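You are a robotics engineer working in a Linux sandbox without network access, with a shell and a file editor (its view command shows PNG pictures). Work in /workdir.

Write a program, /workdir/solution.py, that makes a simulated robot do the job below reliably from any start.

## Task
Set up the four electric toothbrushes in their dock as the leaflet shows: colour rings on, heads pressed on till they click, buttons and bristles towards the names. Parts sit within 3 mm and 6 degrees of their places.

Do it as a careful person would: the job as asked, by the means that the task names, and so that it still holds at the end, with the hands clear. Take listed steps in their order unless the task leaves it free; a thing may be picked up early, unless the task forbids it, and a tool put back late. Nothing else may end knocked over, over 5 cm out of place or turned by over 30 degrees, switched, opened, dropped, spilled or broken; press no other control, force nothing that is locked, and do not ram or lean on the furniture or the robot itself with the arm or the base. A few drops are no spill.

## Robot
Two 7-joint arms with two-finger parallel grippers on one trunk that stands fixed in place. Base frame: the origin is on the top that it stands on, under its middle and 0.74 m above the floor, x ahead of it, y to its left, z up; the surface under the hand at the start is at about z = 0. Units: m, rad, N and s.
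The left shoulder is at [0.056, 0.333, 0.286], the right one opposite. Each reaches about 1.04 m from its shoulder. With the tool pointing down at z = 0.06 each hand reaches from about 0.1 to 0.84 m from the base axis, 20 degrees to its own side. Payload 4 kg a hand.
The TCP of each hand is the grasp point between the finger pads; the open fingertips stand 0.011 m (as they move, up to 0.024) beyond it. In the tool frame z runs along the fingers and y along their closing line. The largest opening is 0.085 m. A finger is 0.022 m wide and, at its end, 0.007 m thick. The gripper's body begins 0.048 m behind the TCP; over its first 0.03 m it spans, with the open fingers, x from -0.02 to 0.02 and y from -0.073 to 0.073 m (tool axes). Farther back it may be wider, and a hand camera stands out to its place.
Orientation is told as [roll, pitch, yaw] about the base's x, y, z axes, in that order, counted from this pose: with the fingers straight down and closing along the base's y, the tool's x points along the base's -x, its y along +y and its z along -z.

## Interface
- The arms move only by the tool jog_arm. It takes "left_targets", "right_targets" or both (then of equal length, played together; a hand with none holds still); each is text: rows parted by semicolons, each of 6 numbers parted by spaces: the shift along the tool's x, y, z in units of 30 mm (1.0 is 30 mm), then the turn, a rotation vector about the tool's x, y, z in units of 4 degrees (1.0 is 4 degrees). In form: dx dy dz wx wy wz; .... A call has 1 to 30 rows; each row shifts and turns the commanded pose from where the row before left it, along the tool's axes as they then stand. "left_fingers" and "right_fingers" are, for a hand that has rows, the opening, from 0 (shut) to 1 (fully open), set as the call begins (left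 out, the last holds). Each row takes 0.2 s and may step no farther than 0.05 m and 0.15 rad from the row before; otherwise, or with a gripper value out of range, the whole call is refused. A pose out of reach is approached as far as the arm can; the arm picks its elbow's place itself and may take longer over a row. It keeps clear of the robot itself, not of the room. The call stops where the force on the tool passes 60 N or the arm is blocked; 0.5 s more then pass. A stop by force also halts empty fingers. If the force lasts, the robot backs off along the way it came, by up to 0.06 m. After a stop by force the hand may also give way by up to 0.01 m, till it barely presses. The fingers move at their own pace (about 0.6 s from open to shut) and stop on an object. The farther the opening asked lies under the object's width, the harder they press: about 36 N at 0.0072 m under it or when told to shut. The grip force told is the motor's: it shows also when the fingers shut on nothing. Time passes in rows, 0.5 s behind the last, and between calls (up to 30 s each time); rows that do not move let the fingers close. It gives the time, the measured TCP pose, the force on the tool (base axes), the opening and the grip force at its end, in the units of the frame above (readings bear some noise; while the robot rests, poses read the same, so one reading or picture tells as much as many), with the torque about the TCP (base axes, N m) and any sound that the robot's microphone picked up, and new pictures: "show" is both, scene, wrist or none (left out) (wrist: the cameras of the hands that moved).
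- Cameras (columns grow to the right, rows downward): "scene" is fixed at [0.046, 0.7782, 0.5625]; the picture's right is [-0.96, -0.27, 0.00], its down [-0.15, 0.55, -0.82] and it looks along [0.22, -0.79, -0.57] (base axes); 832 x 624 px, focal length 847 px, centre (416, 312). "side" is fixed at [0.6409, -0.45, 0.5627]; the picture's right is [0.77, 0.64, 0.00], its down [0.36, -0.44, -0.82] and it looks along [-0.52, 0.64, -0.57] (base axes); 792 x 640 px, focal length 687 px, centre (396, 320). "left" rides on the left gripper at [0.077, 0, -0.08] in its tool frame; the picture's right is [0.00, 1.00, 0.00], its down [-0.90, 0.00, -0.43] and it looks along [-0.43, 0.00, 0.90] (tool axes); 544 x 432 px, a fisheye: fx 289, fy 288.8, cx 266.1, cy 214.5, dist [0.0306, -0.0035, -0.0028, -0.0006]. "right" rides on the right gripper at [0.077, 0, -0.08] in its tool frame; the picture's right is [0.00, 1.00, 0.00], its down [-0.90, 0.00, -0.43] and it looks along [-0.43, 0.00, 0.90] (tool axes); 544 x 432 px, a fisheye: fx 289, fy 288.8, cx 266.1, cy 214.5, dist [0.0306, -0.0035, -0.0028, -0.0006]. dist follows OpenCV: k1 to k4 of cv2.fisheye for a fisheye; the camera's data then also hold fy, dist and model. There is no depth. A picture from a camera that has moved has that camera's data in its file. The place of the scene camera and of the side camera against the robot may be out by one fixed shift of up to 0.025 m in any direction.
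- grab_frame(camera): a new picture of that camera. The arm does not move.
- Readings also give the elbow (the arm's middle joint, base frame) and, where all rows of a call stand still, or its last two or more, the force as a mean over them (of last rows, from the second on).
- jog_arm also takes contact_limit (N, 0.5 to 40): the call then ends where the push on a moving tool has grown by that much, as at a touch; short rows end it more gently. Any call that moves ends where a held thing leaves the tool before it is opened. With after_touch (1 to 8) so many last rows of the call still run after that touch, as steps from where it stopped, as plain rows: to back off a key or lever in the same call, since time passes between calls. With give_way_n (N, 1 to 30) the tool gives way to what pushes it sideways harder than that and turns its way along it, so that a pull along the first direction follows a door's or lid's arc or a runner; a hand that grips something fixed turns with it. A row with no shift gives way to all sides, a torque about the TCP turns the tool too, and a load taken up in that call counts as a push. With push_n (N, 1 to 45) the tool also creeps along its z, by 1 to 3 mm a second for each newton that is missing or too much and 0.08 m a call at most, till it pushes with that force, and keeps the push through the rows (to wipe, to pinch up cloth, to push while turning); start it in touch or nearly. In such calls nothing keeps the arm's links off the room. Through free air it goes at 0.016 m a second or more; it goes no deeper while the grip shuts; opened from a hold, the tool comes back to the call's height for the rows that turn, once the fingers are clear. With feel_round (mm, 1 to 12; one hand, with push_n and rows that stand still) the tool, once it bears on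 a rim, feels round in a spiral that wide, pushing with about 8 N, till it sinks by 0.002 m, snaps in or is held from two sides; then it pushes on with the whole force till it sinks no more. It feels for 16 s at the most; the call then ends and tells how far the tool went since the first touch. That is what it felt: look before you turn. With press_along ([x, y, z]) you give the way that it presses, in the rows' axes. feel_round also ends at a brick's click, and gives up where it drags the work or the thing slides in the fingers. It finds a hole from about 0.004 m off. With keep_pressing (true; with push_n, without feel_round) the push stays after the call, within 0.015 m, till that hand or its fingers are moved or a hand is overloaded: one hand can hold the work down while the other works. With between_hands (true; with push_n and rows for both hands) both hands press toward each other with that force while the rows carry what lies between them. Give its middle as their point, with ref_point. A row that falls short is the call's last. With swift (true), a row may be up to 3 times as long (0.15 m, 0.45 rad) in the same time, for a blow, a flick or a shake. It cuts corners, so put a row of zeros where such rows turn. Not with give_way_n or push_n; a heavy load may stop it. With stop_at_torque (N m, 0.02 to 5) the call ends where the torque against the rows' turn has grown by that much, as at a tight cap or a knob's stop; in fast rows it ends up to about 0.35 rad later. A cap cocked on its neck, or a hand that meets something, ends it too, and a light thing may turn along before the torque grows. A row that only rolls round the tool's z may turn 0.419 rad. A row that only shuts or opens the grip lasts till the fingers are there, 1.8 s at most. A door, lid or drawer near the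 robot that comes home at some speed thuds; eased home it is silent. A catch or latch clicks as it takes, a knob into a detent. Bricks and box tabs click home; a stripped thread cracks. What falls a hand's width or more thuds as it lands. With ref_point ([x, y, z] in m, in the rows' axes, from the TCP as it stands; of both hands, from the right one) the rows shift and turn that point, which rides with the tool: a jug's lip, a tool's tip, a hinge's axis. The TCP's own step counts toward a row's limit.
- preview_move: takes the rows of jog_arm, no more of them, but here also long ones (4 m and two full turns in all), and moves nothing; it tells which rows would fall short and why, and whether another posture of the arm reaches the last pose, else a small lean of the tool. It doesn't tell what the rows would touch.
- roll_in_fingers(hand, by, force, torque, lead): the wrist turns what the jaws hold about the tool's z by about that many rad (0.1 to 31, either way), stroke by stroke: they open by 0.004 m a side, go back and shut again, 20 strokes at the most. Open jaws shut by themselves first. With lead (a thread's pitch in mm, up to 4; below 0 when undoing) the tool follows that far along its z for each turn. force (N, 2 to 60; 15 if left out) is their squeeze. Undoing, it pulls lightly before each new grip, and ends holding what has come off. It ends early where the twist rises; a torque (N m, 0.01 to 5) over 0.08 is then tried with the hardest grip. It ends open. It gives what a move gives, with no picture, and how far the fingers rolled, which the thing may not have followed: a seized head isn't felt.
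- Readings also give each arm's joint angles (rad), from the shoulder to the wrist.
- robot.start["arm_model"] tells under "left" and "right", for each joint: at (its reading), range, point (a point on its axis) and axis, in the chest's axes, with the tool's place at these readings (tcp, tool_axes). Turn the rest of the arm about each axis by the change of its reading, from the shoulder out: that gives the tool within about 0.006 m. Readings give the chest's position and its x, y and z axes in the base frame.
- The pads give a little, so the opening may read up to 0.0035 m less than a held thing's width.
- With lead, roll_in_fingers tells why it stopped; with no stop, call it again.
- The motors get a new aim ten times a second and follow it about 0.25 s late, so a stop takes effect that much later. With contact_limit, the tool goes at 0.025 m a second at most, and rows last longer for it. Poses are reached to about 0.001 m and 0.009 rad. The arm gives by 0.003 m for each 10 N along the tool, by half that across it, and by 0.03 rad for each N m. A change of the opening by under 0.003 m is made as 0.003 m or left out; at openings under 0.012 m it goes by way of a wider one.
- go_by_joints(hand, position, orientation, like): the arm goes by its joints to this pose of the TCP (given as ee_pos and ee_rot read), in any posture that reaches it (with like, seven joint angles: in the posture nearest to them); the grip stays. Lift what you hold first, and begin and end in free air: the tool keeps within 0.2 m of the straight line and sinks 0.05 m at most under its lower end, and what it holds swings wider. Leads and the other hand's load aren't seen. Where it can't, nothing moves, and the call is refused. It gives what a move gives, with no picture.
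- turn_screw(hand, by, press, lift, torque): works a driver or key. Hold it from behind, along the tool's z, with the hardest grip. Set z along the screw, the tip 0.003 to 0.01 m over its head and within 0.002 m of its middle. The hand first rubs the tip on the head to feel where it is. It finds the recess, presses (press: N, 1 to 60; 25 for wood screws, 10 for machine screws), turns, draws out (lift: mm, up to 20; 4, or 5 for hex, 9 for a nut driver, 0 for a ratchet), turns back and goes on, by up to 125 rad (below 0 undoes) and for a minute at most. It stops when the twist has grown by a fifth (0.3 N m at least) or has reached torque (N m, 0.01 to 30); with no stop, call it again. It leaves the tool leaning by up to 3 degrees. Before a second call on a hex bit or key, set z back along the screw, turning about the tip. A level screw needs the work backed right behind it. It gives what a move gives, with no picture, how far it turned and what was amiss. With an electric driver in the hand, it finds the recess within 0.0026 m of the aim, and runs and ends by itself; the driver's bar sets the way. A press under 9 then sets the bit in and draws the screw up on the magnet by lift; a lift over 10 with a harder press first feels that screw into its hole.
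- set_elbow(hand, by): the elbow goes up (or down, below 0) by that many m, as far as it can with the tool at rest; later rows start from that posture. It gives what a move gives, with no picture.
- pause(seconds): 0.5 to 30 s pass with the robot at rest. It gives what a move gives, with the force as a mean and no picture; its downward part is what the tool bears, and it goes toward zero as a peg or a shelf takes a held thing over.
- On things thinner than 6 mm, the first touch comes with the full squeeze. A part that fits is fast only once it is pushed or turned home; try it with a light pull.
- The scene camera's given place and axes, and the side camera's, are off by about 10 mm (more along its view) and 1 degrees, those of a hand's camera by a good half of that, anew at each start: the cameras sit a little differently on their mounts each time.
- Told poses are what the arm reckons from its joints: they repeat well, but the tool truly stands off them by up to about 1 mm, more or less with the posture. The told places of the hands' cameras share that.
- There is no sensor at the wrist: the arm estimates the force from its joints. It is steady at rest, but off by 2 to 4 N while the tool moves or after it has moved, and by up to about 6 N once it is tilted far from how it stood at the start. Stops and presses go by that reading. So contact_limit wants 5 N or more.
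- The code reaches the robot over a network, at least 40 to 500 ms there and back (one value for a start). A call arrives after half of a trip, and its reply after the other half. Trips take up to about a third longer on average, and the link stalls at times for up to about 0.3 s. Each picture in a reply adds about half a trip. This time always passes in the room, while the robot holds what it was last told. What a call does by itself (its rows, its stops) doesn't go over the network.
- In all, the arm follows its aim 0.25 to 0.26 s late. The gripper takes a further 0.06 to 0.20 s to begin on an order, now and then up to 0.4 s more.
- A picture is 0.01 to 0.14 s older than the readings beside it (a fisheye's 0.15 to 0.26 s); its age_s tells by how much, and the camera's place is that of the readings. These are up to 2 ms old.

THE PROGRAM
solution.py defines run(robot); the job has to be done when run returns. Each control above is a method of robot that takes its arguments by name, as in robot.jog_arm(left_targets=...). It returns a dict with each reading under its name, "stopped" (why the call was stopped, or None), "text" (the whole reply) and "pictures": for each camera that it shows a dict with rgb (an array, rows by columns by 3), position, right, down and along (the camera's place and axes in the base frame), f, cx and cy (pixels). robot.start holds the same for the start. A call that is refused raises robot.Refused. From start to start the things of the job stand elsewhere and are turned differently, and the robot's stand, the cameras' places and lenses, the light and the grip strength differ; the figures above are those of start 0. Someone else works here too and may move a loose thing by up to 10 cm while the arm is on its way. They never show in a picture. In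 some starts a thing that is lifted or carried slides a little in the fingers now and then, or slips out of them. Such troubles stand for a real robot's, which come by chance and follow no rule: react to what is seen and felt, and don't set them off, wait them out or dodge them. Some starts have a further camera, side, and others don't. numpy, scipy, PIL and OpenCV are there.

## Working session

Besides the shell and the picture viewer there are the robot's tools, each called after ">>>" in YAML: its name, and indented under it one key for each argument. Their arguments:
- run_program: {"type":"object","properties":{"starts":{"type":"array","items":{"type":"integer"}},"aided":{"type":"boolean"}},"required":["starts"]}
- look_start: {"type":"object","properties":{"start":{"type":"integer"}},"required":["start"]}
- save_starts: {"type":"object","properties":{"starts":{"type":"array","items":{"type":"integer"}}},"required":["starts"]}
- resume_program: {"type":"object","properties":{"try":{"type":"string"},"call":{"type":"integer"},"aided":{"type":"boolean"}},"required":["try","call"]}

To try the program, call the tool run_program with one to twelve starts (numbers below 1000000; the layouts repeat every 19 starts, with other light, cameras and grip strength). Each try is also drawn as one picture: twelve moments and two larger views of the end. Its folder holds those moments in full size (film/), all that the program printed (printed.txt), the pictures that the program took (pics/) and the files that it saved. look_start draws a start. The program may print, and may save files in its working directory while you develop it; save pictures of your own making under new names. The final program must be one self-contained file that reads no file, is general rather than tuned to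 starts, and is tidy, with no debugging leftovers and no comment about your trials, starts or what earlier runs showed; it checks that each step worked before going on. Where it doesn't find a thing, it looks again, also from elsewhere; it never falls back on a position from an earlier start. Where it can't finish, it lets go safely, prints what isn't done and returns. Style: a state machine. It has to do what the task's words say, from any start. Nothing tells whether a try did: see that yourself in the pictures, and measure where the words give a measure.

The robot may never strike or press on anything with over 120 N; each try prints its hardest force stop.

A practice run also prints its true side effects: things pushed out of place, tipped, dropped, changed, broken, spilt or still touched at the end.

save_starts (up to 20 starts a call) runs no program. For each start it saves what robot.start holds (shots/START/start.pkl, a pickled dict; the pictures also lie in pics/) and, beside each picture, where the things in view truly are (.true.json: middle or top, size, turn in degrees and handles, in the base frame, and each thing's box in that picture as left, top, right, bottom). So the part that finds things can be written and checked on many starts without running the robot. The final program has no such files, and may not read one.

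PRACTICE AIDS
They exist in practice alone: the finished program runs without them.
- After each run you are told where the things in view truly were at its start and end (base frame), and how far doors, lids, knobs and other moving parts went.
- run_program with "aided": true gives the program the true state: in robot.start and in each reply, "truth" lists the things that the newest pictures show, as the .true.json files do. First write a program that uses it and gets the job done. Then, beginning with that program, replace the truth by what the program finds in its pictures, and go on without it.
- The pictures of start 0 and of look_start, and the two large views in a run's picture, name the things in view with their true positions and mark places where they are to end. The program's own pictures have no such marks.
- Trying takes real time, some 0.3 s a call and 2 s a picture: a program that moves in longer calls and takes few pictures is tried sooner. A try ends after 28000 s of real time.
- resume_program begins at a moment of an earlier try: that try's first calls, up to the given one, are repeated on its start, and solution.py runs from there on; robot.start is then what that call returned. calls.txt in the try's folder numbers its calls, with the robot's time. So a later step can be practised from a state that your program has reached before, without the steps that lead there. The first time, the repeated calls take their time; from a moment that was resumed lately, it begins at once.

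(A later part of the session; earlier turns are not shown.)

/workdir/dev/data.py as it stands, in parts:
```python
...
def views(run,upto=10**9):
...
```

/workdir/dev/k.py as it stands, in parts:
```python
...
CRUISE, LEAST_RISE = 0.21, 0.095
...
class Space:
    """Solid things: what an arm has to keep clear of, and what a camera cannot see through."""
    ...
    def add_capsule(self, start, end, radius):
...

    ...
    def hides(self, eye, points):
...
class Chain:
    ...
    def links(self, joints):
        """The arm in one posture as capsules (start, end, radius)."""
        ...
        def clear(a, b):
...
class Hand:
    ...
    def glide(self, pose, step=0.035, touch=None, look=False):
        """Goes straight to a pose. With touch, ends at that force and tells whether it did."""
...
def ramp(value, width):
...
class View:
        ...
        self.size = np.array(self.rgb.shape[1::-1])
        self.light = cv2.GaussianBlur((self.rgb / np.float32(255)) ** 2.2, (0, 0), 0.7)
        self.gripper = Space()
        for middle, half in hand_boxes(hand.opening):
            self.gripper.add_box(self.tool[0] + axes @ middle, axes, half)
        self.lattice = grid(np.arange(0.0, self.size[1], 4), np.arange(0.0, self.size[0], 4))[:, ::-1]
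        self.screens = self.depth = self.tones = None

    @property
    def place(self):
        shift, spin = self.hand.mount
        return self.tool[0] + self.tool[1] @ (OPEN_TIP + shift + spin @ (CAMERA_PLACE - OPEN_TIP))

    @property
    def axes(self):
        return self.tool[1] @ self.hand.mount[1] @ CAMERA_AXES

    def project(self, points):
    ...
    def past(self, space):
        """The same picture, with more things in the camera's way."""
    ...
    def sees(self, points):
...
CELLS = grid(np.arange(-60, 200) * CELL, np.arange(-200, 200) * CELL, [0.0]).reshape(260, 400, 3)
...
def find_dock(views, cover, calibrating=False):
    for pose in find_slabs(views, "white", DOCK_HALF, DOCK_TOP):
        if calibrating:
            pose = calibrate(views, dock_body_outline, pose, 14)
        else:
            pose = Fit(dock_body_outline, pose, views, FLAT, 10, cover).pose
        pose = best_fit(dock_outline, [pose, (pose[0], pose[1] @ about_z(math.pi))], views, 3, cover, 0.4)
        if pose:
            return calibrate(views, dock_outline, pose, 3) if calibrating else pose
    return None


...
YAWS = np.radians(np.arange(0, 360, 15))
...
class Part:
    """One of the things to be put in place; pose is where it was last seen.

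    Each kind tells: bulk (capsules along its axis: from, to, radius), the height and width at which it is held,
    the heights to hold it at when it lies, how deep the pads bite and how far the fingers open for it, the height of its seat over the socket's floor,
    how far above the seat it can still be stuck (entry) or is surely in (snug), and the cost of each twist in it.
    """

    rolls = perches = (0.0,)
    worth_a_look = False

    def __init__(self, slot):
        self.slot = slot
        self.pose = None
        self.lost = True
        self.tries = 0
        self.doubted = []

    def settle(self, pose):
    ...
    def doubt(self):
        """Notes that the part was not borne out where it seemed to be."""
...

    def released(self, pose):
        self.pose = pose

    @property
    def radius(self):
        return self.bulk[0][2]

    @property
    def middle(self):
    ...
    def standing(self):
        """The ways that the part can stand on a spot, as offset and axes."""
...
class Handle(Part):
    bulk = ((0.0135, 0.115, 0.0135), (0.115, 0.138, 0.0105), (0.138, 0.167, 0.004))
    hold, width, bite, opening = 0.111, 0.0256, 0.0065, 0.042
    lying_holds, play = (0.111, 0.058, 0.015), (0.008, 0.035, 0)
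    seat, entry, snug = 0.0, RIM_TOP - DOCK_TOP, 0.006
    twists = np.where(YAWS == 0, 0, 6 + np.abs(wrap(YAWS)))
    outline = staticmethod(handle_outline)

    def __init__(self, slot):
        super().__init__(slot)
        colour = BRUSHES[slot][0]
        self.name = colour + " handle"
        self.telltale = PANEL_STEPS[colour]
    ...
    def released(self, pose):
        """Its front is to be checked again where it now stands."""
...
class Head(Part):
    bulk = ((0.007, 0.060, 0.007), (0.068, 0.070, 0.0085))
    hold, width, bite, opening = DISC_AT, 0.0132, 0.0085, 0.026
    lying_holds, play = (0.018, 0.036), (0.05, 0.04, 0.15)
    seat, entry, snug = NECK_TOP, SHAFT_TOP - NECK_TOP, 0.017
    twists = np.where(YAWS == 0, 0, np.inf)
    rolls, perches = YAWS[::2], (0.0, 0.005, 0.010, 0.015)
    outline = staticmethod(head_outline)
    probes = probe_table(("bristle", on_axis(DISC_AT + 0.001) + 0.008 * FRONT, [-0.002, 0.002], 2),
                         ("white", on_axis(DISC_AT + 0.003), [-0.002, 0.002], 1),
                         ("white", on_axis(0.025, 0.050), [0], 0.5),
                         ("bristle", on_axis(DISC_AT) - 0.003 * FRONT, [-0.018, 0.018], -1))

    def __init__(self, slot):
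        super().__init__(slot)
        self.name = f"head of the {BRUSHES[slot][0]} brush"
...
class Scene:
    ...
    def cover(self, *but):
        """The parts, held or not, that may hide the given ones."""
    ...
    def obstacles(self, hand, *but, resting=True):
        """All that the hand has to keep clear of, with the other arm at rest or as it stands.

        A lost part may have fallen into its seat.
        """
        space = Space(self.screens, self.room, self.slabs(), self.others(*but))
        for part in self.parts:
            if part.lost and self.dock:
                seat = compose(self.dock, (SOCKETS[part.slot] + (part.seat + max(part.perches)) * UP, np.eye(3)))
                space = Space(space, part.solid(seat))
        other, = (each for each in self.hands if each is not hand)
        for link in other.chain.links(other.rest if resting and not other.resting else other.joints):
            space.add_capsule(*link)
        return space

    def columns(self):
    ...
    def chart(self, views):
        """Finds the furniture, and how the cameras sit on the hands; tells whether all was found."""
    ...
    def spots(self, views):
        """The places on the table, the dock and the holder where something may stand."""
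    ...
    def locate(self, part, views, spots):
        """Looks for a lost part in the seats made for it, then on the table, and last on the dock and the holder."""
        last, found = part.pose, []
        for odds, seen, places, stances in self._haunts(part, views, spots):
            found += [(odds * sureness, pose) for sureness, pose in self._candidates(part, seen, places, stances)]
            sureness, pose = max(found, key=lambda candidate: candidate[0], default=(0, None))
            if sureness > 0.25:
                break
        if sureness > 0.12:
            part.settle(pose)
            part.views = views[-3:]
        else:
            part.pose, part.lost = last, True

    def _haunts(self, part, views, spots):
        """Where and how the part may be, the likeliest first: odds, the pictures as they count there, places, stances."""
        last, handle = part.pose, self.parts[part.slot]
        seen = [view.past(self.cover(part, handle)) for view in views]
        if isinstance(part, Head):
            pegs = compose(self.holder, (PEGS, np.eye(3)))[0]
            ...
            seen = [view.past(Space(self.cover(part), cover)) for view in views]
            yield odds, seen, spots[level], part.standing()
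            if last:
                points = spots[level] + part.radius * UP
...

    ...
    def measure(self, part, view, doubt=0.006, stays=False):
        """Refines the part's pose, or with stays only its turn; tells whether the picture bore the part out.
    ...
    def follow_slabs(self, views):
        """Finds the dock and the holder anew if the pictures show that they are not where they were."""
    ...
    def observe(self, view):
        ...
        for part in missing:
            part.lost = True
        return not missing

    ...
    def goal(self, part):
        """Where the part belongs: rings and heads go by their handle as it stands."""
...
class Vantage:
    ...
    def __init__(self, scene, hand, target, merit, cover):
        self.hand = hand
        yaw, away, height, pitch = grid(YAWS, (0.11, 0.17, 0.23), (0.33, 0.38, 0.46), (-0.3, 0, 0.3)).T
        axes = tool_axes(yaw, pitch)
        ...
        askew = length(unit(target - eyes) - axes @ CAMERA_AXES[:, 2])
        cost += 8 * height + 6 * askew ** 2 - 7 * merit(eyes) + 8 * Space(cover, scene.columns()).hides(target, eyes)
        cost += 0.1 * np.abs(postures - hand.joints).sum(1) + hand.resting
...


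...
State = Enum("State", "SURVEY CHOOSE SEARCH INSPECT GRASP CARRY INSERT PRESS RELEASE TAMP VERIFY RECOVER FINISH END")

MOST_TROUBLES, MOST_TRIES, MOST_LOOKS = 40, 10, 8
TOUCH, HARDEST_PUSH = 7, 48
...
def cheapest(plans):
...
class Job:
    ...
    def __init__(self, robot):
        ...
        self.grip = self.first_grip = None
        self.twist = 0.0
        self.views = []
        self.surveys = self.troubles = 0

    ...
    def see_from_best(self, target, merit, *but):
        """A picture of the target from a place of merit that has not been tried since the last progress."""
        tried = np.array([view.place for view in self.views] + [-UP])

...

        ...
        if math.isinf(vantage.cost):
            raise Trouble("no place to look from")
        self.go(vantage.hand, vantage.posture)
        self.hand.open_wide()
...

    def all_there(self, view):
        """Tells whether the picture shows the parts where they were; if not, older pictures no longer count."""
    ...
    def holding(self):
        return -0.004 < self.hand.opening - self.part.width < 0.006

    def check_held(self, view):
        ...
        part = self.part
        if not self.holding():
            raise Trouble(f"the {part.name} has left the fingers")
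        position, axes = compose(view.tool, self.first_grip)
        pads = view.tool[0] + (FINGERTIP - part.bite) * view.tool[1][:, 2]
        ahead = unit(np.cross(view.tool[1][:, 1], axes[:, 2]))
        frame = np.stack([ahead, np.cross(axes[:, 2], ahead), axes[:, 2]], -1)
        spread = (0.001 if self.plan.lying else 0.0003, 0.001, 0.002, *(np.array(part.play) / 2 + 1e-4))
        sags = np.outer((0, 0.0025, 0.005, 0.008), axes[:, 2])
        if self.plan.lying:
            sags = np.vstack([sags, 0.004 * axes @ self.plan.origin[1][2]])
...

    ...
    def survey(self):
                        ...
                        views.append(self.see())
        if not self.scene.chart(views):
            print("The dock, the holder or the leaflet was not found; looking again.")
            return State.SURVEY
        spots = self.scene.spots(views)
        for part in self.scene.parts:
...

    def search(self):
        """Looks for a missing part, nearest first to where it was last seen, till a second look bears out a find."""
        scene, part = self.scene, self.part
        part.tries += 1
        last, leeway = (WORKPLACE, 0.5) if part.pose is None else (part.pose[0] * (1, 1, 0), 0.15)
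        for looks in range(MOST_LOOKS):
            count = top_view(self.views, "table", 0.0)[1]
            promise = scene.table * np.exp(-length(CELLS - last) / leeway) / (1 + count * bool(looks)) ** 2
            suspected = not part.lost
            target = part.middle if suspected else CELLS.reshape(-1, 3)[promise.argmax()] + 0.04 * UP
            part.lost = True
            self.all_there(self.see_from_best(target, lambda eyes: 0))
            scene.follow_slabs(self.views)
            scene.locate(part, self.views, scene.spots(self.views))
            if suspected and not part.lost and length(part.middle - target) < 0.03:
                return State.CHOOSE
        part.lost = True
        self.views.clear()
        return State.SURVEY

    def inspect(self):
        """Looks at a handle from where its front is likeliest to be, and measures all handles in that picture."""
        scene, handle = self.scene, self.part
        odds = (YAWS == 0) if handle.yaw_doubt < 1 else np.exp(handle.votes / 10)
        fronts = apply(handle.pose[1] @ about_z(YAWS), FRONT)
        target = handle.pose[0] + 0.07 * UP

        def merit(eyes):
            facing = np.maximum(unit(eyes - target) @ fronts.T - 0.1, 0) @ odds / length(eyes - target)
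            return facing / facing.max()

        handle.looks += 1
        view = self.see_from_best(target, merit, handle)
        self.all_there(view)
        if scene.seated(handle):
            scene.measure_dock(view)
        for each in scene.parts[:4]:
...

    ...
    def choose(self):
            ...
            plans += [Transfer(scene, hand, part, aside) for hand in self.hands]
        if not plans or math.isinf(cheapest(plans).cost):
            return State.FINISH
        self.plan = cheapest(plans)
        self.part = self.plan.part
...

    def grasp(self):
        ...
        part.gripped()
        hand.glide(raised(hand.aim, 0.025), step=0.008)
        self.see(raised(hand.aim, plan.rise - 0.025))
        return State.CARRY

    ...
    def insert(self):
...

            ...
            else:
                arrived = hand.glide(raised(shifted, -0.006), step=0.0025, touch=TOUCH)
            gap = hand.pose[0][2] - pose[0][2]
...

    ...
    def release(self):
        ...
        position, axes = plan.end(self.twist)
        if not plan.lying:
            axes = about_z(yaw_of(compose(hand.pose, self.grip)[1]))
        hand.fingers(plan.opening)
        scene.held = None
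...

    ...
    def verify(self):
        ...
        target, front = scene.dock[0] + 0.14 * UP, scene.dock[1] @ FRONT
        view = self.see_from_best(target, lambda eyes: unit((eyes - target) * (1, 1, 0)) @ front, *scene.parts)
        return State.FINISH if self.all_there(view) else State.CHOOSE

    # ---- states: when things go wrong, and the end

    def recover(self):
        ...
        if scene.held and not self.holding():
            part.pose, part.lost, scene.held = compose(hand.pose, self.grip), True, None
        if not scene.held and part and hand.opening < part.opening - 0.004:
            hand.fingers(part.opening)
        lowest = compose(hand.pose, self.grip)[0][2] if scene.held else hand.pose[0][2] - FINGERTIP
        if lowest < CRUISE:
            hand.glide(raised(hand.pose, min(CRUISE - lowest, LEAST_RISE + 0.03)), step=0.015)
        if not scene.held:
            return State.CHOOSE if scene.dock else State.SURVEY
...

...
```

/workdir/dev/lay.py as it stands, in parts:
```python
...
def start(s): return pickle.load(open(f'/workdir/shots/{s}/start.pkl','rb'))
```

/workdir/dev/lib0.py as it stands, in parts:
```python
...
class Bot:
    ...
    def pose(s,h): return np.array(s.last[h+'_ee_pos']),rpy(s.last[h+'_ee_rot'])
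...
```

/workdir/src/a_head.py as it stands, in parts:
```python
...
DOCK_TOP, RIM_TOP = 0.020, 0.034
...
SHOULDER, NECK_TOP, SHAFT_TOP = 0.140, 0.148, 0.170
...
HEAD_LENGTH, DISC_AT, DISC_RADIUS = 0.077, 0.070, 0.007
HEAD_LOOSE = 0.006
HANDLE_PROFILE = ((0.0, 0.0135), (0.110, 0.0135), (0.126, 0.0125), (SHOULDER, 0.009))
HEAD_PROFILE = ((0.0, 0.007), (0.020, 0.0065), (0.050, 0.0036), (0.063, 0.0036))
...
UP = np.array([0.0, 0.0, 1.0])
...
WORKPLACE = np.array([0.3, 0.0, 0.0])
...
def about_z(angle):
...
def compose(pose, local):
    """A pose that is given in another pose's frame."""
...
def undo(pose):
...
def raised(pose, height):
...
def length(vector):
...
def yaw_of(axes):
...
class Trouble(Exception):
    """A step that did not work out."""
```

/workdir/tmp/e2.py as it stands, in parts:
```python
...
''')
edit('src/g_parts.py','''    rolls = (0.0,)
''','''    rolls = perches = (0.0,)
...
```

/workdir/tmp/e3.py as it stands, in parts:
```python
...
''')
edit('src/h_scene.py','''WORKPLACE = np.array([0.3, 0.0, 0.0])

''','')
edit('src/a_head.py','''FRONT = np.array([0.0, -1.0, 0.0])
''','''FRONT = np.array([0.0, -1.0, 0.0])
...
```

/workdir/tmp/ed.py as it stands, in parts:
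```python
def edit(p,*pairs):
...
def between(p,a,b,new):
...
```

```bash
cd /workdir/tmp; export OPENBLAS_NUM_THREADS=1; cat > e4.py <<'E'
from ed import *
edit('src/h_scene.py','''        for link in other.chain.links(other.rest if resting and not other.resting else other.joints):
            space.add_capsule(*link)
        return space
''','''        for start, end, radius in other.chain.links(other.rest if resting and not other.resting else other.joints):
            space.add_capsule(start, end, radius + 0.02 * (start[2] > 0.1))
        return space
''','''        """Looks for a lost part in the seats made for it, then on the table, and last on the dock and the holder."""
''','''        """Looks for a lost part in the seats made for it, on the table, on the dock and on the holder.

        Tells how sure the find is, from 0 to 1.
        """
''','''            if sureness > 0.25:
                break
''','''            if sureness > 0.45:
                break
''','''            part.pose, part.lost = last, True
''','''            part.pose, part.lost = last, True
        return sureness
''','''            yield odds, seen, spots[level], part.standing()
''','''            yield odds * part.steadiness, seen, spots[level], part.standing()
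''','''(0.11, 0.17, 0.23), (0.33''','''(0.11, 0.17, 0.23, 0.38), (0.33''',
'''        cost += 8 * height + 6 * askew ** 2''','''        cost += 8 * height + 4 * (away > 0.3) + 6 * askew ** 2''',
'''        cost += 8 * height + 4 * (away > 0.3) + 6 * askew ** 2 - 7 * merit(eyes) + 8 * Space(cover, scene.columns()).hides(target, eyes)
        cost += 0.1 * np.abs(postures - hand.joints).sum(1) + hand.resting
''','''        cost += 8 * height + 4 * (away > 0.3) + 6 * askew ** 2 - 7 * merit(eyes)
        cost += 8 * Space(cover, scene.columns()).hides(target, eyes)
        cost += 0.1 * np.abs(postures - hand.joints).sum(1) + hand.resting
''')
edit('src/g_parts.py','''    worth_a_look = False
''','''    steadiness = 1.0
    worth_a_look = False
''','''    rolls, perches = YAWS[::2], (0.0, 0.005, 0.010, 0.015)
''','''    rolls, perches, steadiness = YAWS[::2], (0.0, 0.005, 0.010, 0.015), 0.5
''','''    def released(self, pose):
        self.pose = raised(pose, HEAD_LOOSE * (not self.pressed and pose[0][2] > SHOULDER))

''','','''    def released(self, pose):
        self.pose = pose

''','''    def released(self, pose):
        self.pose = pose

    def sags(self, narrowing):
        """How far the part may have slid down in fingers that have closed by that much since they took it."""
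        return 0.0, 0.0025, 0.005, 0.008

''','''    @property
    def worth_a_look(self):''','''    def sags(self, narrowing):
        return np.arange(0.006, 0.045, 0.003) if narrowing > 0.0007 else [0.0]

    @property
    def worth_a_look(self):''','RIM_TOP - DOCK_TOP, 0.006','RIM_TOP - DOCK_TOP, 0.010')
edit('src/a_head.py','HEAD_LOOSE = 0.006\n','')
edit('src/i_job.py','40, 10, 8','60, 20, 10',
'''        self.twist = 0.0
''','''        self.twist = self.first_width = 0.0
''',
'''        return -0.004 < self.hand.opening - self.part.width < 0.006
''','''        return self.hand.opening > 0.004
''',
'''        sags = np.outer((0, 0.0025, 0.005, 0.008), axes[:, 2])
''','''        sags = np.outer(part.sags(self.first_width - self.hand.opening), axes[:, 2])
''','''        if not self.holding():
            part.lost = True
            raise Trouble(f"the fingers missed the {part.name}")
        self.grip = self.first_grip = compose(undo(hand.pose), part.pose)
''','''        if not -0.004 < hand.opening - part.width < 0.006:
            part.doubt()
            raise Trouble(f"the fingers missed the {part.name}")
        self.grip = self.first_grip = compose(undo(hand.pose), part.pose)
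        self.first_width = hand.opening
''','''        hand.glide(raised(hand.aim, 0.025), step=0.008)
''','''        way_out = part.pose[1][:, 2] if part.upright else UP
        hand.glide((hand.aim[0] + 0.025 * way_out, hand.aim[1]), step=0.008)
''','''            part.lost = True
            raise Trouble(f"the {part.name} is not plain to see")''','''            part.doubt()
            raise Trouble(f"the {part.name} is not plain to see")''',
'''raised(shifted, -0.006)''','''raised(shifted, -0.012)''',
'''        if not self.scene.chart(views):
            print("The dock, the holder or the leaflet was not found; looking again.")
            return State.SURVEY
''','''        if self.scene.dock:
            self.scene.follow_slabs(views)
        elif not self.scene.chart(views):
            print("The dock, the holder or the leaflet was not found; looking again.")
            return State.SURVEY
''','''        if not plan.lying:
            axes = about_z(yaw_of(compose(hand.pose, self.grip)[1]))
''','''        held = compose(hand.pose, self.grip)
        if not plan.lying:
            axes = about_z(yaw_of(held[1]))
        if isinstance(part, Head) and not part.home:
            position = position + np.clip(held[0][2] - position[2], 0.005, 0.015) * UP
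''','''            part.pose, part.lost, scene.held = compose(hand.pose, self.grip), True, None
''','''            below = compose(hand.pose, self.grip)[0] * (1, 1, 0), np.eye(3)
            over_seat = length((below[0] - scene.goal(part)[0])[:2]) < 0.02
            part.pose, part.lost, scene.held = scene.goal(part) if over_seat else below, True, None
''','''        if lowest < CRUISE:
            hand.glide(raised(hand.pose, min(CRUISE - lowest, LEAST_RISE + 0.03)), step=0.015)
''','''        if lowest < CRUISE + 0.06:
            hand.glide(raised(hand.pose, np.clip(CRUISE - lowest, 0.06, LEAST_RISE + 0.03)), step=0.015)
''','''        if not plans or math.isinf(cheapest(plans).cost):
            return State.FINISH
''','''        if not plans:
            return State.FINISH
        if math.isinf(cheapest(plans).cost):
            todo[0].doubt()
            return State.CHOOSE
''','''        return State.FINISH if self.all_there(view) else State.CHOOSE
''','''        for handle in scene.parts[:4]:
            handle.lost = scene.measure(handle, view, 0.003, stays=True) is False
        self.all_there(view)
        return State.CHOOSE if any(part.lost for part in scene.parts) else State.FINISH
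''')
between('src/i_job.py','    def search(self):','    def inspect(self):','''    def search(self):
        """Looks for a missing part, nearest first to where it was last seen, till an aimed look bears out a find."""
        scene, part = self.scene, self.part
        part.tries += 1
        last, leeway = (WORKPLACE, 0.5) if part.pose is None else (part.pose[0] * (1, 1, 0), 0.25)
        promise = scene.table * np.exp(-length(CELLS - last) / leeway)
        suspect = None if part.pose is None else part.middle
        aims = []
        for _ in range(MOST_LOOKS):
            aims.append(CELLS.reshape(-1, 3)[promise.argmax()] + 0.04 * UP if suspect is None else suspect)
            promise *= 1 - 0.8 * np.exp(-length(CELLS - aims[-1] * (1, 1, 0)) / 0.1)
            part.lost, suspect = True, None
            view = self.see_from_best(aims[-1], lambda eyes: 0)
            if view is None:
                continue
            promise *= 1 - 0.8 * view.past(scene.cover()).sees(CELLS) * ramp(0.55 - length(CELLS - view.place), 0.2)
            self.all_there(view)
            scene.follow_slabs(self.views)
            sureness = scene.locate(part, self.views, scene.spots(self.views))
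            if not part.lost and length(aims - part.middle).min() > 0.03:
                suspect = part.middle
            elif sureness > 0.35:
                break
        if not part.lost:
            return State.CHOOSE
        part.doubted.clear()
        self.views.clear()
        return State.SURVEY

''')
edit('src/i_job.py','''            raise Trouble("no place to look from")
''','''            return None
''','''that has not been tried since the last progress."""''','''that has not been tried since the last progress, if any."""''',
'''        view = self.see_from_best(target, merit, handle)
''','''        view = self.see_from_best(target, merit, handle)
        if view is None:
            return State.CHOOSE
''','''*scene.parts)
''','''*scene.parts)
        if view is None:
            return State.FINISH
''')
E
python e4.py; cat ../src/*.py > ../dev/k.py; (python v7.py 014_start40 014_start41 014_start42 014_start43 013_start1 > /tmp/a.txt & python v7.py 014_start47 > /tmp/b.txt; wait); cat /tmp/a.txt /tmp/b.txt | grep -E "[0-9]{3},|,-?[0-9]{2,3},|LOST"
```

```text
40 #298 Ri3 | LOST .12/.00 0s | LOST .13/.00 1s | (2,-12,-4,tilt95/0) .52/.00 1s
41 #48 Ha0 | (-54,87,-71,-148°) .37/.30 1s | (-0,-1,0,90°) .47/.14 1s
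41 #107 Ha1 | (5,-12,1,91°,tilt91/90) .45/.23 0s | (-2,-2,3,91°,tilt91/92) .66/.15 1s
41 #112 Ri1 | LOST .08/.00 0s | (-2,1,0,tilt180/0) .61/.00 0s
42 #312 He0 | (1,-15,-43,106°) .24/.22 0s | (1,0,2,6°) .46/.00 0s | (1,0,1,3°) .37/.18 2s
43 #58 Ha0 | (510,-844,73,141°,tilt91/0) .37/.33 0s | (16,-14,4,-93°,tilt91/87) .28/.24 1s
43 #65 Ha0 | (632,-833,1,-21°,tilt91/90) .16/.15 0s | LOST .09/.09 1s | (233,-291,3,97°,tilt91/89) .17/.08 1s
43 #78 Ha0 | (438,-1040,73,141°,tilt91/0) .18/.17 0s | LOST .11/.10 1s | LOST .11/.08 1s
47 #433 He0 | (-20,-251,-43,-137°) .48/.42 0s | (-21,-251,-42,-112°) .22/.13 1s | (-21,-251,-42,-112°) .12/.11 2s
47 #533 Ri0 | (-54,-143,-156) .36/.10 0s | (-4,10,-127) .18/.10 1s | LOST .09/.07 1s
47 #540 Ha0 | (-165,13,-92,-46°) .41/.33 0s | (1,-0,0,-3°) .46/.00 0s
47 #549 He0 | LOST .22/.00 0s | (97,11,-181,-143°,tilt14/91) .26/.00 1s
47 #553 He2 | (217,-46,-43,81°) .47/.40 0s | (1,1,6,25°) .24/.21 1s | (1,1,4,35°) .20/.18 2s
```

```bash
cd /workdir; cat > dev/cfg.py <<'E'
SEED=0
def drops(rng):
    return []
def sabotage(rng):
    return [(int(4*k+rng.integers(4)),str(rng.choice(['CARRY','CARRY','INSERT']))) for k in range(3)]
E
cat solution.py; cat dev/harness.py; python -m pyflakes dev/k.py 2>&1 | head
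```

```text
import sys
sys.path.insert(0,'/workdir/dev')
from drive import drive
def run(robot): drive(robot)
import pickle, time, copy
class Tap:
    """Logs calls and replies (dev only)."""
    def __init__(s,robot):
        s._r=robot; s.start=robot.start; s.Refused=robot.Refused; s.truth=robot.start.get('truth'); s._f=open('tap.pkl','wb'); s.n=0; s.spent={}
        s._put('start',{},robot.start)
    def _put(s,name,kw,o):
        if isinstance(o,dict):
            o=dict(o); o['pictures']={c:{k:v for k,v in p.items() if k!='rgb'} for c,p in o.get('pictures',{}).items()}
        pickle.dump((s.n,name,kw,o),s._f); s._f.flush()
    def __getattr__(s,name):
        def f(**kw):
            s.n+=1; t=time.time()
            try: o=getattr(s._r,name)(**kw)
            except s._r.Refused as e: s._put(name,kw,str(e)); raise
            k=name+('+pic' if o.get('pictures') else ''); a=s.spent.setdefault(k,[0,0]); a[0]+=1; a[1]=round(a[1]+time.time()-t,1)
            if o.get('pictures') and 'truth' in o: s.truth=o['truth']
            s._put(name,kw,o); return o
        return f
python3.13: No module named pyflakes
```

>>> run_program:
  starts: [44,45,46,48,49,50,51,52]
  aided: true

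```text
start 44: the program ran to its end; ended at 1361 s after 605 calls; force stops 0; side effects: none; picture: runs/015_start44/film.png
truly, at the start (base frame, m): toothbrush dock middle [0.34, -0.245, 0.017], turned -5.0 degrees; black toothbrush handle middle [0.07, -0.205, 0.085], turned -48.0 degrees; red brush ring middle [0.627, -0.555, 0.004], turned 86.0 degrees; white toothbrush handle middle [0.177, -0.137, 0.085], turned -81.0 degrees; purple brush ring middle [0.305, -0.457, 0.004], turned 141.0 degrees; pink toothbrush handle middle [0.131, -0.195, 0.085], turned 18.0 degrees; yellow brush ring middle [0.388, -0.47, 0.004], turned -143.0 degrees; green toothbrush handle middle [0.072, -0.057, 0.085], turned -25.0 degrees; blue brush ring middle [0.563, -0.338, 0.004], turned -145.0 degrees; fresh brush head middle [0.452, -0.427, 0.05], turned -22.0 degrees; fresh brush head middle [0.489, -0.442, 0.05], turned -22.0 degrees; fresh brush head middle [0.527, -0.456, 0.05], turned -22.0 degrees; fresh brush head middle [0.564, -0.471, 0.05], turned -22.0 degrees; leaflet middle [0.566, -0.069, 0.133], turned -56.0 degrees; brush head holder middle [0.509, -0.447, 0.014], turned -22.0 degrees
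truly, at the end (base frame, m): toothbrush dock middle [0.34, -0.245, 0.017], turned -5.0 degrees; black toothbrush handle middle [0.251, -0.23, 0.105], turned -4.0 degrees; red brush ring middle [0.251, -0.229, 0.164], turned -121.0 degrees; white toothbrush handle middle [0.311, -0.234, 0.105], turned -5.0 degrees; purple brush ring middle [0.311, -0.234, 0.164], turned -179.0 degrees; pink toothbrush handle middle [0.372, -0.239, 0.105], turned -6.0 degrees; yellow brush ring middle [0.372, -0.239, 0.164], turned -73.0 degrees; green toothbrush handle middle [0.431, -0.245, 0.105], turned -6.0 degrees; blue brush ring middle [0.431, -0.245, 0.164], turned -139.0 degrees; fresh brush head middle [0.311, -0.236, 0.207], turned -3.0 degrees; fresh brush head middle [0.372, -0.241, 0.208], turned -2.0 degrees; fresh brush head middle [0.43, -0.247, 0.206], turned -4.0 degrees; fresh brush head middle [0.251, -0.232, 0.207], turned -4.0 degrees
#119 Trouble in CARRY: a move was refused: it found no way there; nothing moved
#172 Trouble in GRASP: the pink handle is not plain to see
#270 Trouble in INSERT: the green handle does not go in
All four toothbrushes are set up.
1708s cpu 167 calls 605

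start 45: the program ran to its end; ended at 2000 s after 589 calls; force stops 0; side effects: none; picture: runs/015_start45/film.png
truly, at the start (base frame, m): toothbrush dock middle [0.249, 0.211, 0.017], turned 10.0 degrees; black toothbrush handle middle [0.16, 0.37, 0.085], turned -59.0 degrees; red brush ring middle [0.314, 0.053, 0.004], turned -110.0 degrees; white toothbrush handle middle [0.298, 0.354, 0.085], turned -130.0 degrees; purple brush ring middle [0.146, -0.171, 0.004], turned -13.0 degrees; pink toothbrush handle middle [0.226, 0.376, 0.085], turned -74.0 degrees; yellow brush ring middle [0.207, 0.033, 0.004], turned 12.0 degrees; green toothbrush handle middle [0.182, 0.315, 0.085], turned -111.0 degrees; blue brush ring middle [0.254, 0.094, 0.004], turned 63.0 degrees; fresh brush head middle [0.25, -0.068, 0.05], turned -87.0 degrees; fresh brush head middle [0.252, -0.108, 0.05], turned -87.0 degrees; fresh brush head middle [0.254, -0.147, 0.05], turned -87.0 degrees; fresh brush head middle [0.256, -0.187, 0.05], turned -87.0 degrees; leaflet middle [0.558, 0.15, 0.133], turned -94.0 degrees; brush head holder middle [0.255, -0.127, 0.014], turned -87.0 degrees
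truly, at the end (base frame, m): toothbrush dock middle [0.249, 0.211, 0.017], turned 10.0 degrees; black toothbrush handle middle [0.16, 0.37, 0.085], turned -59.0 degrees; red brush ring middle [0.314, 0.053, 0.004], turned -110.0 degrees; white toothbrush handle middle [0.126, 0.256, 0.012], turned 99.0 degrees; purple brush ring middle [0.146, -0.171, 0.004], turned -13.0 degrees; pink toothbrush handle middle [0.277, 0.224, 0.105], turned 10.0 degrees; yellow brush ring middle [0.207, 0.033, 0.004], turned 12.0 degrees; green toothbrush handle middle [0.183, 0.319, 0.085], turned -110.0 degrees; blue brush ring middle [0.254, 0.094, 0.004], turned 63.0 degrees; fresh brush head middle [0.25, -0.068, 0.05], turned -87.0 degrees; fresh brush head middle [0.252, -0.108, 0.05], turned -87.0 degrees; fresh brush head middle [0.254, -0.147, 0.05], turned -87.0 degrees; fresh brush head middle [0.256, -0.187, 0.05], turned -87.0 degrees
truly, parts that move: ninth socket switch turns from -7 (shut) to 7 (open) degrees: -7 at the start, -7 to -7 on the way, -7 at the end
 way there; nothing moved
#529 Trouble in CARRY: a move was refused: it found no way there; nothing moved
#531 Trouble in CARRY: a move was refused: it found no way there; nothing moved
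#533 Trouble in CARRY: a move was refused: it found no way there; nothing moved
#535 Trouble in CARRY: a move was refused: it found no way there; nothing moved
#537 Trouble in CARRY: a move was refused: it found no way there; nothing moved
#539 Trouble in CARRY: a move was refused: it found no way there; nothing moved
#541 Trouble in CARRY: a move was refused: it found no way there; nothing moved
#543 Trouble in CARRY: a move was refused: it found no way there; nothing moved
#545 Trouble in CARRY: a move was refused: it found no way there; nothing moved
#547 Trouble in CARRY: a move was refused: it found no way there; nothing moved
#549 Trouble in CARRY: a move was refused: it found no way there; nothing moved
#551 Trouble in CARRY: a move was refused: it found no way there; nothing moved
#553 Trouble in CARRY: a move was refused: it found no way there; nothing moved
#555 Trouble in CARRY: a move was refused: it found no way there; nothing moved
#557 Trouble in CARRY: a move was refused: it found no way there; nothing moved
#559 Trouble in CARRY: a move was refused: it found no way there; nothing moved
#561 Trouble in CARRY: a move was refused: it found no way there; nothing moved
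#563 Trouble in CARRY: a move was refused: it found no way there; nothing moved
#565 Trouble in CARRY: a move was refused: it found no way there; nothing moved
#567 Trouble in CARRY: a move was refused: it found no way there; nothing moved
#569 Trouble in CARRY: a move was refused: it found no way there; nothing moved
#571 Trouble in CARRY: a move was refused: it found no way there; nothing moved
#573 Trouble in CARRY: a move was refused: it found no way there; nothing moved
#575 Trouble in CARRY: a move was refused: it found no way there; nothing moved
#577 Trouble in CARRY: a move was refused: it found no way there; nothing moved
#579 Trouble in CARRY: a move was refused: it found no way there; nothing moved
#581 Trouble in CARRY: a move was refused: it found no way there; nothing moved
#583 Trouble in CARRY: a move was refused: it found no way there; nothing moved
Not done: black handle, white handle, pink handle, green handle, red ring, purple ring, yellow ring, blue ring, head of the black brush, head of the white brush, head of the pink brush, head of the green brush
2330s cpu 770 calls 589

start 46: the program ran to its end; ended at 752 s after 344 calls; force stops 0; side effects: none; picture: runs/015_start46/film.png
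truly, at the start (base frame, m): toothbrush dock middle [0.291, -0.187, 0.017], turned 28.0 degrees; black toothbrush handle middle [0.04, -0.111, 0.085], turned -4.0 degrees; red brush ring middle [0.466, -0.577, 0.004], turned 125.0 degrees; white toothbrush handle middle [0.246, -0.042, 0.085], turned -98.0 degrees; purple brush ring middle [0.544, -0.46, 0.004], turned 135.0 degrees; pink toothbrush handle middle [0.116, -0.257, 0.085], turned -44.0 degrees; yellow brush ring middle [0.597, -0.529, 0.004], turned 76.0 degrees; green toothbrush handle middle [0.104, -0.051, 0.085], turned -77.0 degrees; blue brush ring middle [0.403, -0.594, 0.004], turned 172.0 degrees; fresh brush head middle [0.506, -0.214, 0.05], turned -51.0 degrees; fresh brush head middle [0.531, -0.245, 0.05], turned -51.0 degrees; fresh brush head middle [0.556, -0.276, 0.05], turned -51.0 degrees; fresh brush head middle [0.582, -0.307, 0.05], turned -51.0 degrees; leaflet middle [0.547, 0.003, 0.133], turned -47.0 degrees; brush head holder middle [0.545, -0.259, 0.014], turned -51.0 degrees
truly, at the end (base frame, m): toothbrush dock middle [0.291, -0.187, 0.017], turned 28.0 degrees; black toothbrush handle middle [0.209, -0.222, 0.105], turned 28.0 degrees; red brush ring middle [0.209, -0.222, 0.164], turned 109.0 degrees; white toothbrush handle middle [0.261, -0.194, 0.105], turned 26.0 degrees; purple brush ring middle [0.261, -0.194, 0.164], turned -92.0 degrees; pink toothbrush handle middle [0.315, -0.166, 0.105], turned 27.0 degrees; yellow brush ring middle [0.315, -0.166, 0.164], turned 164.0 degrees; green toothbrush handle middle [0.368, -0.138, 0.105], turned 27.0 degrees; blue brush ring middle [0.368, -0.137, 0.164], turned -144.0 degrees; fresh brush head middle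 [0.21, -0.224, 0.207], turned 29.0 degrees; fresh brush head middle [0.369, -0.139, 0.206], turned 26.0 degrees; fresh brush head middle [0.316, -0.168, 0.207], turned 27.0 degrees; fresh brush head middle [0.262, -0.196, 0.207], turned 28.0 degrees
truly, parts that move: ninth socket switch turns from -7 (shut) to 7 (open) degrees: -7 at the start, -7 to -7 on the way, -7 at the end
All four toothbrushes are set up.
970s cpu 56 calls 344

start 48: the program ran to its end; ended at 707 s after 348 calls; force stops 0; side effects: none; picture: runs/015_start48/film.png
truly, at the start (base frame, m): toothbrush dock middle [0.208, 0.109, 0.017], turned -88.0 degrees; black toothbrush handle middle [0.299, 0.362, 0.085], turned -45.0 degrees; red brush ring middle [0.056, 0.175, 0.004], turned -2.0 degrees; white toothbrush handle middle [0.255, 0.288, 0.085], turned -83.0 degrees; purple brush ring middle [0.305, 0.156, 0.004], turned -179.0 degrees; pink toothbrush handle middle [0.153, 0.313, 0.085], turned -69.0 degrees; yellow brush ring middle [0.104, -0.033, 0.004], turned 176.0 degrees; green toothbrush handle middle [0.135, 0.397, 0.085], turned -112.0 degrees; blue brush ring middle [0.111, 0.102, 0.004], turned 69.0 degrees; fresh brush head middle [0.258, -0.068, 0.05], turned -98.0 degrees; fresh brush head middle [0.252, -0.107, 0.05], turned -98.0 degrees; fresh brush head middle [0.247, -0.147, 0.05], turned -98.0 degrees; fresh brush head middle [0.241, -0.186, 0.05], turned -98.0 degrees; leaflet middle [0.486, 0.12, 0.133], turned -78.0 degrees; brush head holder middle [0.252, -0.127, 0.014], turned -98.0 degrees; ninth socket switch middle [0.759, -0.305, 0.287], turned to -7.0 degrees (shut -7.0, open 7.0)
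truly, at the end (base frame, m): toothbrush dock middle [0.208, 0.109, 0.017], turned -88.0 degrees; black toothbrush handle middle [0.214, 0.2, 0.105], turned -90.0 degrees; red brush ring middle [0.213, 0.2, 0.164], turned -13.0 degrees; white toothbrush handle middle [0.214, 0.14, 0.105], turned -88.0 degrees; purple brush ring middle [0.215, 0.14, 0.164], turned -178.0 degrees; pink toothbrush handle middle [0.216, 0.08, 0.105], turned -89.0 degrees; yellow brush ring middle [0.216, 0.08, 0.164], turned 117.0 degrees; green toothbrush handle middle [0.219, 0.02, 0.105], turned -89.0 degrees; blue brush ring middle [0.22, 0.02, 0.164], turned 10.0 degrees; fresh brush head middle [0.212, 0.2, 0.206], turned -91.0 degrees; fresh brush head middle [0.212, 0.14, 0.207], turned -87.0 degrees; fresh brush head middle [0.217, 0.019, 0.207], turned -90.0 degrees; fresh brush head middle [0.214, 0.079, 0.206], turned -87.0 degrees
truly, parts that move: ninth socket switch turns from -7 (shut) to 7 (open) degrees: -7 at the start, -7 to -7 on the way, -7 at the end
All four toothbrushes are set up.
951s cpu 53 calls 348

start 49: the program ran to its end; ended at 797 s after 339 calls; force stops 0; side effects: none; picture: runs/015_start49/film.png
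truly, at the start (base frame, m): toothbrush dock middle [0.216, 0.009, 0.017], turned 136.0 degrees; black toothbrush handle middle [0.076, 0.214, 0.085], turned -106.0 degrees; red brush ring middle [0.07, -0.182, 0.004], turned 9.0 degrees; white toothbrush handle middle [0.282, 0.181, 0.085], turned -136.0 degrees; purple brush ring middle [0.295, -0.149, 0.004], turned -130.0 degrees; pink toothbrush handle middle [0.198, 0.206, 0.085], turned -65.0 degrees; yellow brush ring middle [0.297, -0.401, 0.004], turned 67.0 degrees; green toothbrush handle middle [0.276, 0.257, 0.085], turned -108.0 degrees; blue brush ring middle [0.321, -0.339, 0.004], turned -176.0 degrees; fresh brush head middle [0.201, -0.157, 0.05], turned -95.0 degrees; fresh brush head middle [0.198, -0.197, 0.05], turned -95.0 degrees; fresh brush head middle [0.195, -0.237, 0.05], turned -95.0 degrees; fresh brush head middle [0.191, -0.277, 0.05], turned -95.0 degrees; leaflet middle [0.49, 0.077, 0.133], turned -91.0 degrees; snake plant middle [0.595, -0.54, 0.25], turned -90.0 degrees; tenth socket switch middle [0.759, -0.435, 0.287], turned to 7.0 degrees (shut -7.0, open 7.0)
truly, at the end (base frame, m): toothbrush dock middle [0.216, 0.009, 0.017], turned 136.0 degrees; black toothbrush handle middle [0.275, -0.06, 0.105], turned 135.0 degrees; red brush ring middle [0.275, -0.06, 0.164], turned 55.0 degrees; white toothbrush handle middle [0.232, -0.018, 0.105], turned 137.0 degrees; purple brush ring middle [0.233, -0.018, 0.164], turned -129.0 degrees; pink toothbrush handle middle [0.189, 0.024, 0.105], turned 137.0 degrees; yellow brush ring middle [0.189, 0.025, 0.164], turned -36.0 degrees; green toothbrush handle middle [0.146, 0.066, 0.105], turned 135.0 degrees; blue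 brush ring middle [0.146, 0.066, 0.164], turned 62.0 degrees; fresh brush head middle [0.201, -0.157, 0.05], turned -95.0 degrees; fresh brush head middle [0.234, -0.017, 0.207], turned 137.0 degrees; fresh brush head middle [0.191, 0.025, 0.207], turned 135.0 degrees; fresh brush head middle [0.276, -0.058, 0.206], turned 134.0 degrees; leaflet middle [0.49, 0.077, 0.133], turned -91.0 degrees; brush head holder middle [0.198, -0.217, 0.014], turned -95.0 degrees
truly, parts that move: tenth socket switch turns from -7 (shut) to 7 (open) degrees: 7 at the start, 7 to 7 on the way, 7 at the end; ninth socket switch turns from -7 (shut) to 7 (open) degrees: -7 at the start, -7 to -7 on the way, -7 at the end
#199 Trouble in GRASP: something is not where it was
run
    state = self.step(state)
  File "/workdir/dev/drive.py", line 44, in step
    if state is State.RELEASE: x=perr(s.part,T)
                                 ~~~~^^^^^^^^^^
  File "/workdir/dev/drive.py", line 18, in perr
    return f"({d[0]:.0f},{d[1]:.0f},{d[2]:.0f}"+('' if type(part) is Ring else f",{a:.0f}°")+(f",tilt{t['tilt']}/{np.degrees(math.acos(part.pose[1][2,2])):.0f}" if t['tilt']>1 else '')+')'
                                                                                                                             ~~~~~~~~~^^^^^^^^^^^^^^^^^^^
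ValueError: math domain error

1012s cpu 56 calls 339

start 50: the program ran to its end; ended at 856 s after 440 calls; force stops 0; side effects: none; picture: runs/015_start50/film.png
truly, at the start (base frame, m): toothbrush dock middle [0.377, -0.141, 0.017], turned 125.0 degrees; black toothbrush handle middle [0.159, 0.051, 0.085], turned -32.0 degrees; red brush ring middle [0.294, -0.238, 0.004], turned -66.0 degrees; white toothbrush handle middle [0.232, -0.048, 0.085], turned -92.0 degrees; purple brush ring middle [0.201, -0.097, 0.004], turned 84.0 degrees; pink toothbrush handle middle [0.174, -0.161, 0.085], turned 7.0 degrees; yellow brush ring middle [0.198, -0.307, 0.004], turned -37.0 degrees; green toothbrush handle middle [0.111, -0.039, 0.085], turned -27.0 degrees; blue brush ring middle [0.574, -0.304, 0.004], turned 88.0 degrees; fresh brush head middle [0.356, -0.412, 0.05], turned -15.0 degrees; fresh brush head middle [0.395, -0.423, 0.05], turned -15.0 degrees; fresh brush head middle [0.433, -0.433, 0.05], turned -15.0 degrees; fresh brush head middle [0.472, -0.444, 0.05], turned -15.0 degrees; leaflet middle [0.55, -0.043, 0.133], turned -44.0 degrees; brush head holder middle [0.415, -0.426, 0.014], turned -15.0 degrees; ninth socket switch middle [0.964, -0.104, 0.287], turned to -7.0 degrees (shut -7.0, open 7.0)
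truly, at the end (base frame, m): toothbrush dock middle [0.377, -0.141, 0.017], turned 125.0 degrees; black toothbrush handle middle [0.422, -0.219, 0.105], turned 124.0 degrees; red brush ring middle [0.421, -0.219, 0.164], turned -58.0 degrees; white toothbrush handle middle [0.388, -0.17, 0.105], turned 124.0 degrees; purple brush ring middle [0.388, -0.17, 0.164], turned 104.0 degrees; pink toothbrush handle middle [0.353, -0.121, 0.105], turned 125.0 degrees; yellow brush ring middle [0.354, -0.121, 0.164], turned -18.0 degrees; green toothbrush handle middle [0.318, -0.071, 0.105], turned 127.0 degrees; blue brush ring middle [0.319, -0.072, 0.164], turned 153.0 degrees; fresh brush head middle [0.423, -0.217, 0.206], turned 124.0 degrees; fresh brush head middle [0.355, -0.119, 0.206], turned 127.0 degrees; fresh brush head middle [0.39, -0.169, 0.206], turned 124.0 degrees; fresh brush head middle [0.32, -0.07, 0.206], turned 128.0 degrees
truly, parts that move: ninth socket switch turns from -7 (shut) to 7 (open) degrees: -7 at the start, -7 to -7 on the way, -7 at the end
All four toothbrushes are set up.
1294s cpu 76 calls 440

start 51: the program ran to its end; ended at 989 s after 312 calls; force stops 0; side effects: none; picture: runs/015_start51/film.png
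truly, at the start (base frame, m): toothbrush dock middle [0.221, 0.035, 0.017], turned 91.0 degrees; black toothbrush handle middle [0.064, 0.175, 0.085], turned -100.0 degrees; red brush ring middle [0.291, -0.185, 0.004], turned -151.0 degrees; white toothbrush handle middle [0.203, 0.226, 0.085], turned -111.0 degrees; purple brush ring middle [0.135, 0.02, 0.004], turned 147.0 degrees; pink toothbrush handle middle [0.08, 0.227, 0.085], turned -46.0 degrees; yellow brush ring middle [0.202, -0.183, 0.004], turned -136.0 degrees; green toothbrush handle middle [0.193, 0.287, 0.085], turned -125.0 degrees; blue brush ring middle [0.328, 0.031, 0.004], turned -119.0 degrees; fresh brush head middle [0.089, -0.076, 0.05], turned -99.0 degrees; fresh brush head middle [0.083, -0.115, 0.05], turned -99.0 degrees; fresh brush head middle [0.077, -0.155, 0.05], turned -99.0 degrees; fresh brush head middle [0.071, -0.194, 0.05], turned -99.0 degrees; leaflet middle [0.502, 0.087, 0.133], turned -98.0 degrees; snake plant middle [0.545, -0.49, 0.25], turned -90.0 degrees
truly, at the end (base frame, m): toothbrush dock middle [0.221, 0.035, 0.017], turned 91.0 degrees; black toothbrush handle middle [0.214, -0.056, 0.105], turned 91.0 degrees; red brush ring middle [0.291, -0.185, 0.004], turned -151.0 degrees; white toothbrush handle middle [0.213, 0.005, 0.105], turned 87.0 degrees; purple brush ring middle [0.135, 0.02, 0.004], turned 147.0 degrees; pink toothbrush handle middle [0.212, 0.064, 0.105], turned 92.0 degrees; yellow brush ring middle [0.202, -0.183, 0.004], turned -136.0 degrees; green toothbrush handle middle [0.211, 0.124, 0.105], turned 91.0 degrees; blue brush ring middle [0.328, 0.031, 0.004], turned -119.0 degrees; fresh brush head middle [0.089, -0.076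, 0.05], turned -99.0 degrees; fresh brush head middle [0.083, -0.115, 0.05], turned -99.0 degrees; fresh brush head middle [0.077, -0.155, 0.05], turned -99.0 degrees; fresh brush head middle [0.071, -0.194, 0.05], turned -99.0 degrees; brush head holder middle [0.082, -0.135, 0.014], turned -99.0 degrees
truly, parts that move: ninth socket switch turns from -7 (shut) to 7 (open) degrees: -7 at the start, -7 to -7 on the way, -7 at the end; tenth socket switch turns from -7 (shut) to 7 (open) degrees: 7 at the start, 7 to 7 on the way, 7 at the end
#90 Trouble in CARRY: a move was refused: it found no way there; nothing moved
#162 Trouble in SEARCH: no clear way for the arm
#196 Trouble in SEARCH: no clear way for the arm
#222 Trouble in SEARCH: no clear way for the arm
#294 Trouble in SEARCH: no clear way for the arm
#296 Trouble in SEARCH: no clear way for the arm
#297 Trouble in SEARCH: no clear way for the arm
#298 Trouble in SEARCH: no clear way for the arm
#299 Trouble in SEARCH: no clear way for the arm
#300 Trouble in SEARCH: no clear way for the arm
#301 Trouble in SEARCH: no clear way for the arm
#302 Trouble in SEARCH: no clear way for the arm
#303 Trouble in SEARCH: no clear way for the arm
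#304 Trouble in SEARCH: no clear way for the arm
#305 Trouble in SEARCH: no clear way for the arm
#306 Trouble in SEARCH: no clear way for the arm
#307 Trouble in SEARCH: no clear way for the arm
#308 Trouble in SEARCH: no clear way for the arm
#309 Trouble in SEARCH: no clear way for the arm
#310 Trouble in SEARCH: no clear way for the arm
#311 Trouble in SEARCH: no clear way for the arm
The arms are not at rest: no clear way for the arm
Not done: white handle, pink handle, red ring, purple ring, yellow ring, blue ring, head of the black brush, head of the white brush, head of the pink brush, head of the green brush
1187s cpu 293 calls 312

start 52: the program ran to its end; ended at 834 s after 419 calls; force stops 0; side effects: none; picture: runs/015_start52/film.png
truly, at the start (base frame, m): toothbrush dock middle [0.385, -0.272, 0.017], turned -57.0 degrees; black toothbrush handle middle [0.096, -0.209, 0.085], turned 2.0 degrees; red brush ring middle [0.247, -0.288, 0.004], turned -66.0 degrees; white toothbrush handle middle [0.259, -0.116, 0.085], turned -35.0 degrees; purple brush ring middle [0.357, -0.61, 0.004], turned 80.0 degrees; pink toothbrush handle middle [0.167, -0.324, 0.085], turned -3.0 degrees; yellow brush ring middle [0.644, -0.382, 0.004], turned 154.0 degrees; green toothbrush handle middle [0.165, -0.182, 0.085], turned -67.0 degrees; blue brush ring middle [0.297, -0.375, 0.004], turned 79.0 degrees; fresh brush head middle [0.485, -0.447, 0.05], turned -57.0 degrees; fresh brush head middle [0.507, -0.481, 0.05], turned -57.0 degrees; fresh brush head middle [0.529, -0.514, 0.05], turned -57.0 degrees; fresh brush head middle [0.551, -0.548, 0.05], turned -57.0 degrees; brush head holder middle [0.52, -0.497, 0.014], turned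 -57.0 degrees; leaflet middle [0.633, -0.1, 0.133], turned -58.0 degrees
truly, at the end (base frame, m): toothbrush dock middle [0.385, -0.272, 0.017], turned -57.0 degrees; black toothbrush handle middle [0.343, -0.192, 0.105], turned -56.0 degrees; red brush ring middle [0.344, -0.193, 0.164], turned -48.0 degrees; white toothbrush handle middle [0.376, -0.242, 0.105], turned -57.0 degrees; purple brush ring middle [0.376, -0.242, 0.164], turned 143.0 degrees; pink toothbrush handle middle [0.408, -0.293, 0.105], turned -57.0 degrees; yellow brush ring middle [0.408, -0.293, 0.164], turned 171.0 degrees; green toothbrush handle middle [0.441, -0.344, 0.105], turned -58.0 degrees; blue brush ring middle [0.441, -0.344, 0.164], turned 21.0 degrees; fresh brush head middle [0.342, -0.193, 0.207], turned -57.0 degrees; fresh brush head middle [0.375, -0.243, 0.207], turned -56.0 degrees; fresh brush head middle [0.44, -0.345, 0.207], turned -58.0 degrees; fresh brush head middle [0.407, -0.294, 0.206], turned -58.0 degrees
#50 Trouble in CARRY: a move was refused: it found no way there; nothing moved
#151 Trouble in CARRY: a move was refused: it found no way there; nothing moved
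All four toothbrushes are set up.
1091s cpu 77 calls 419
```

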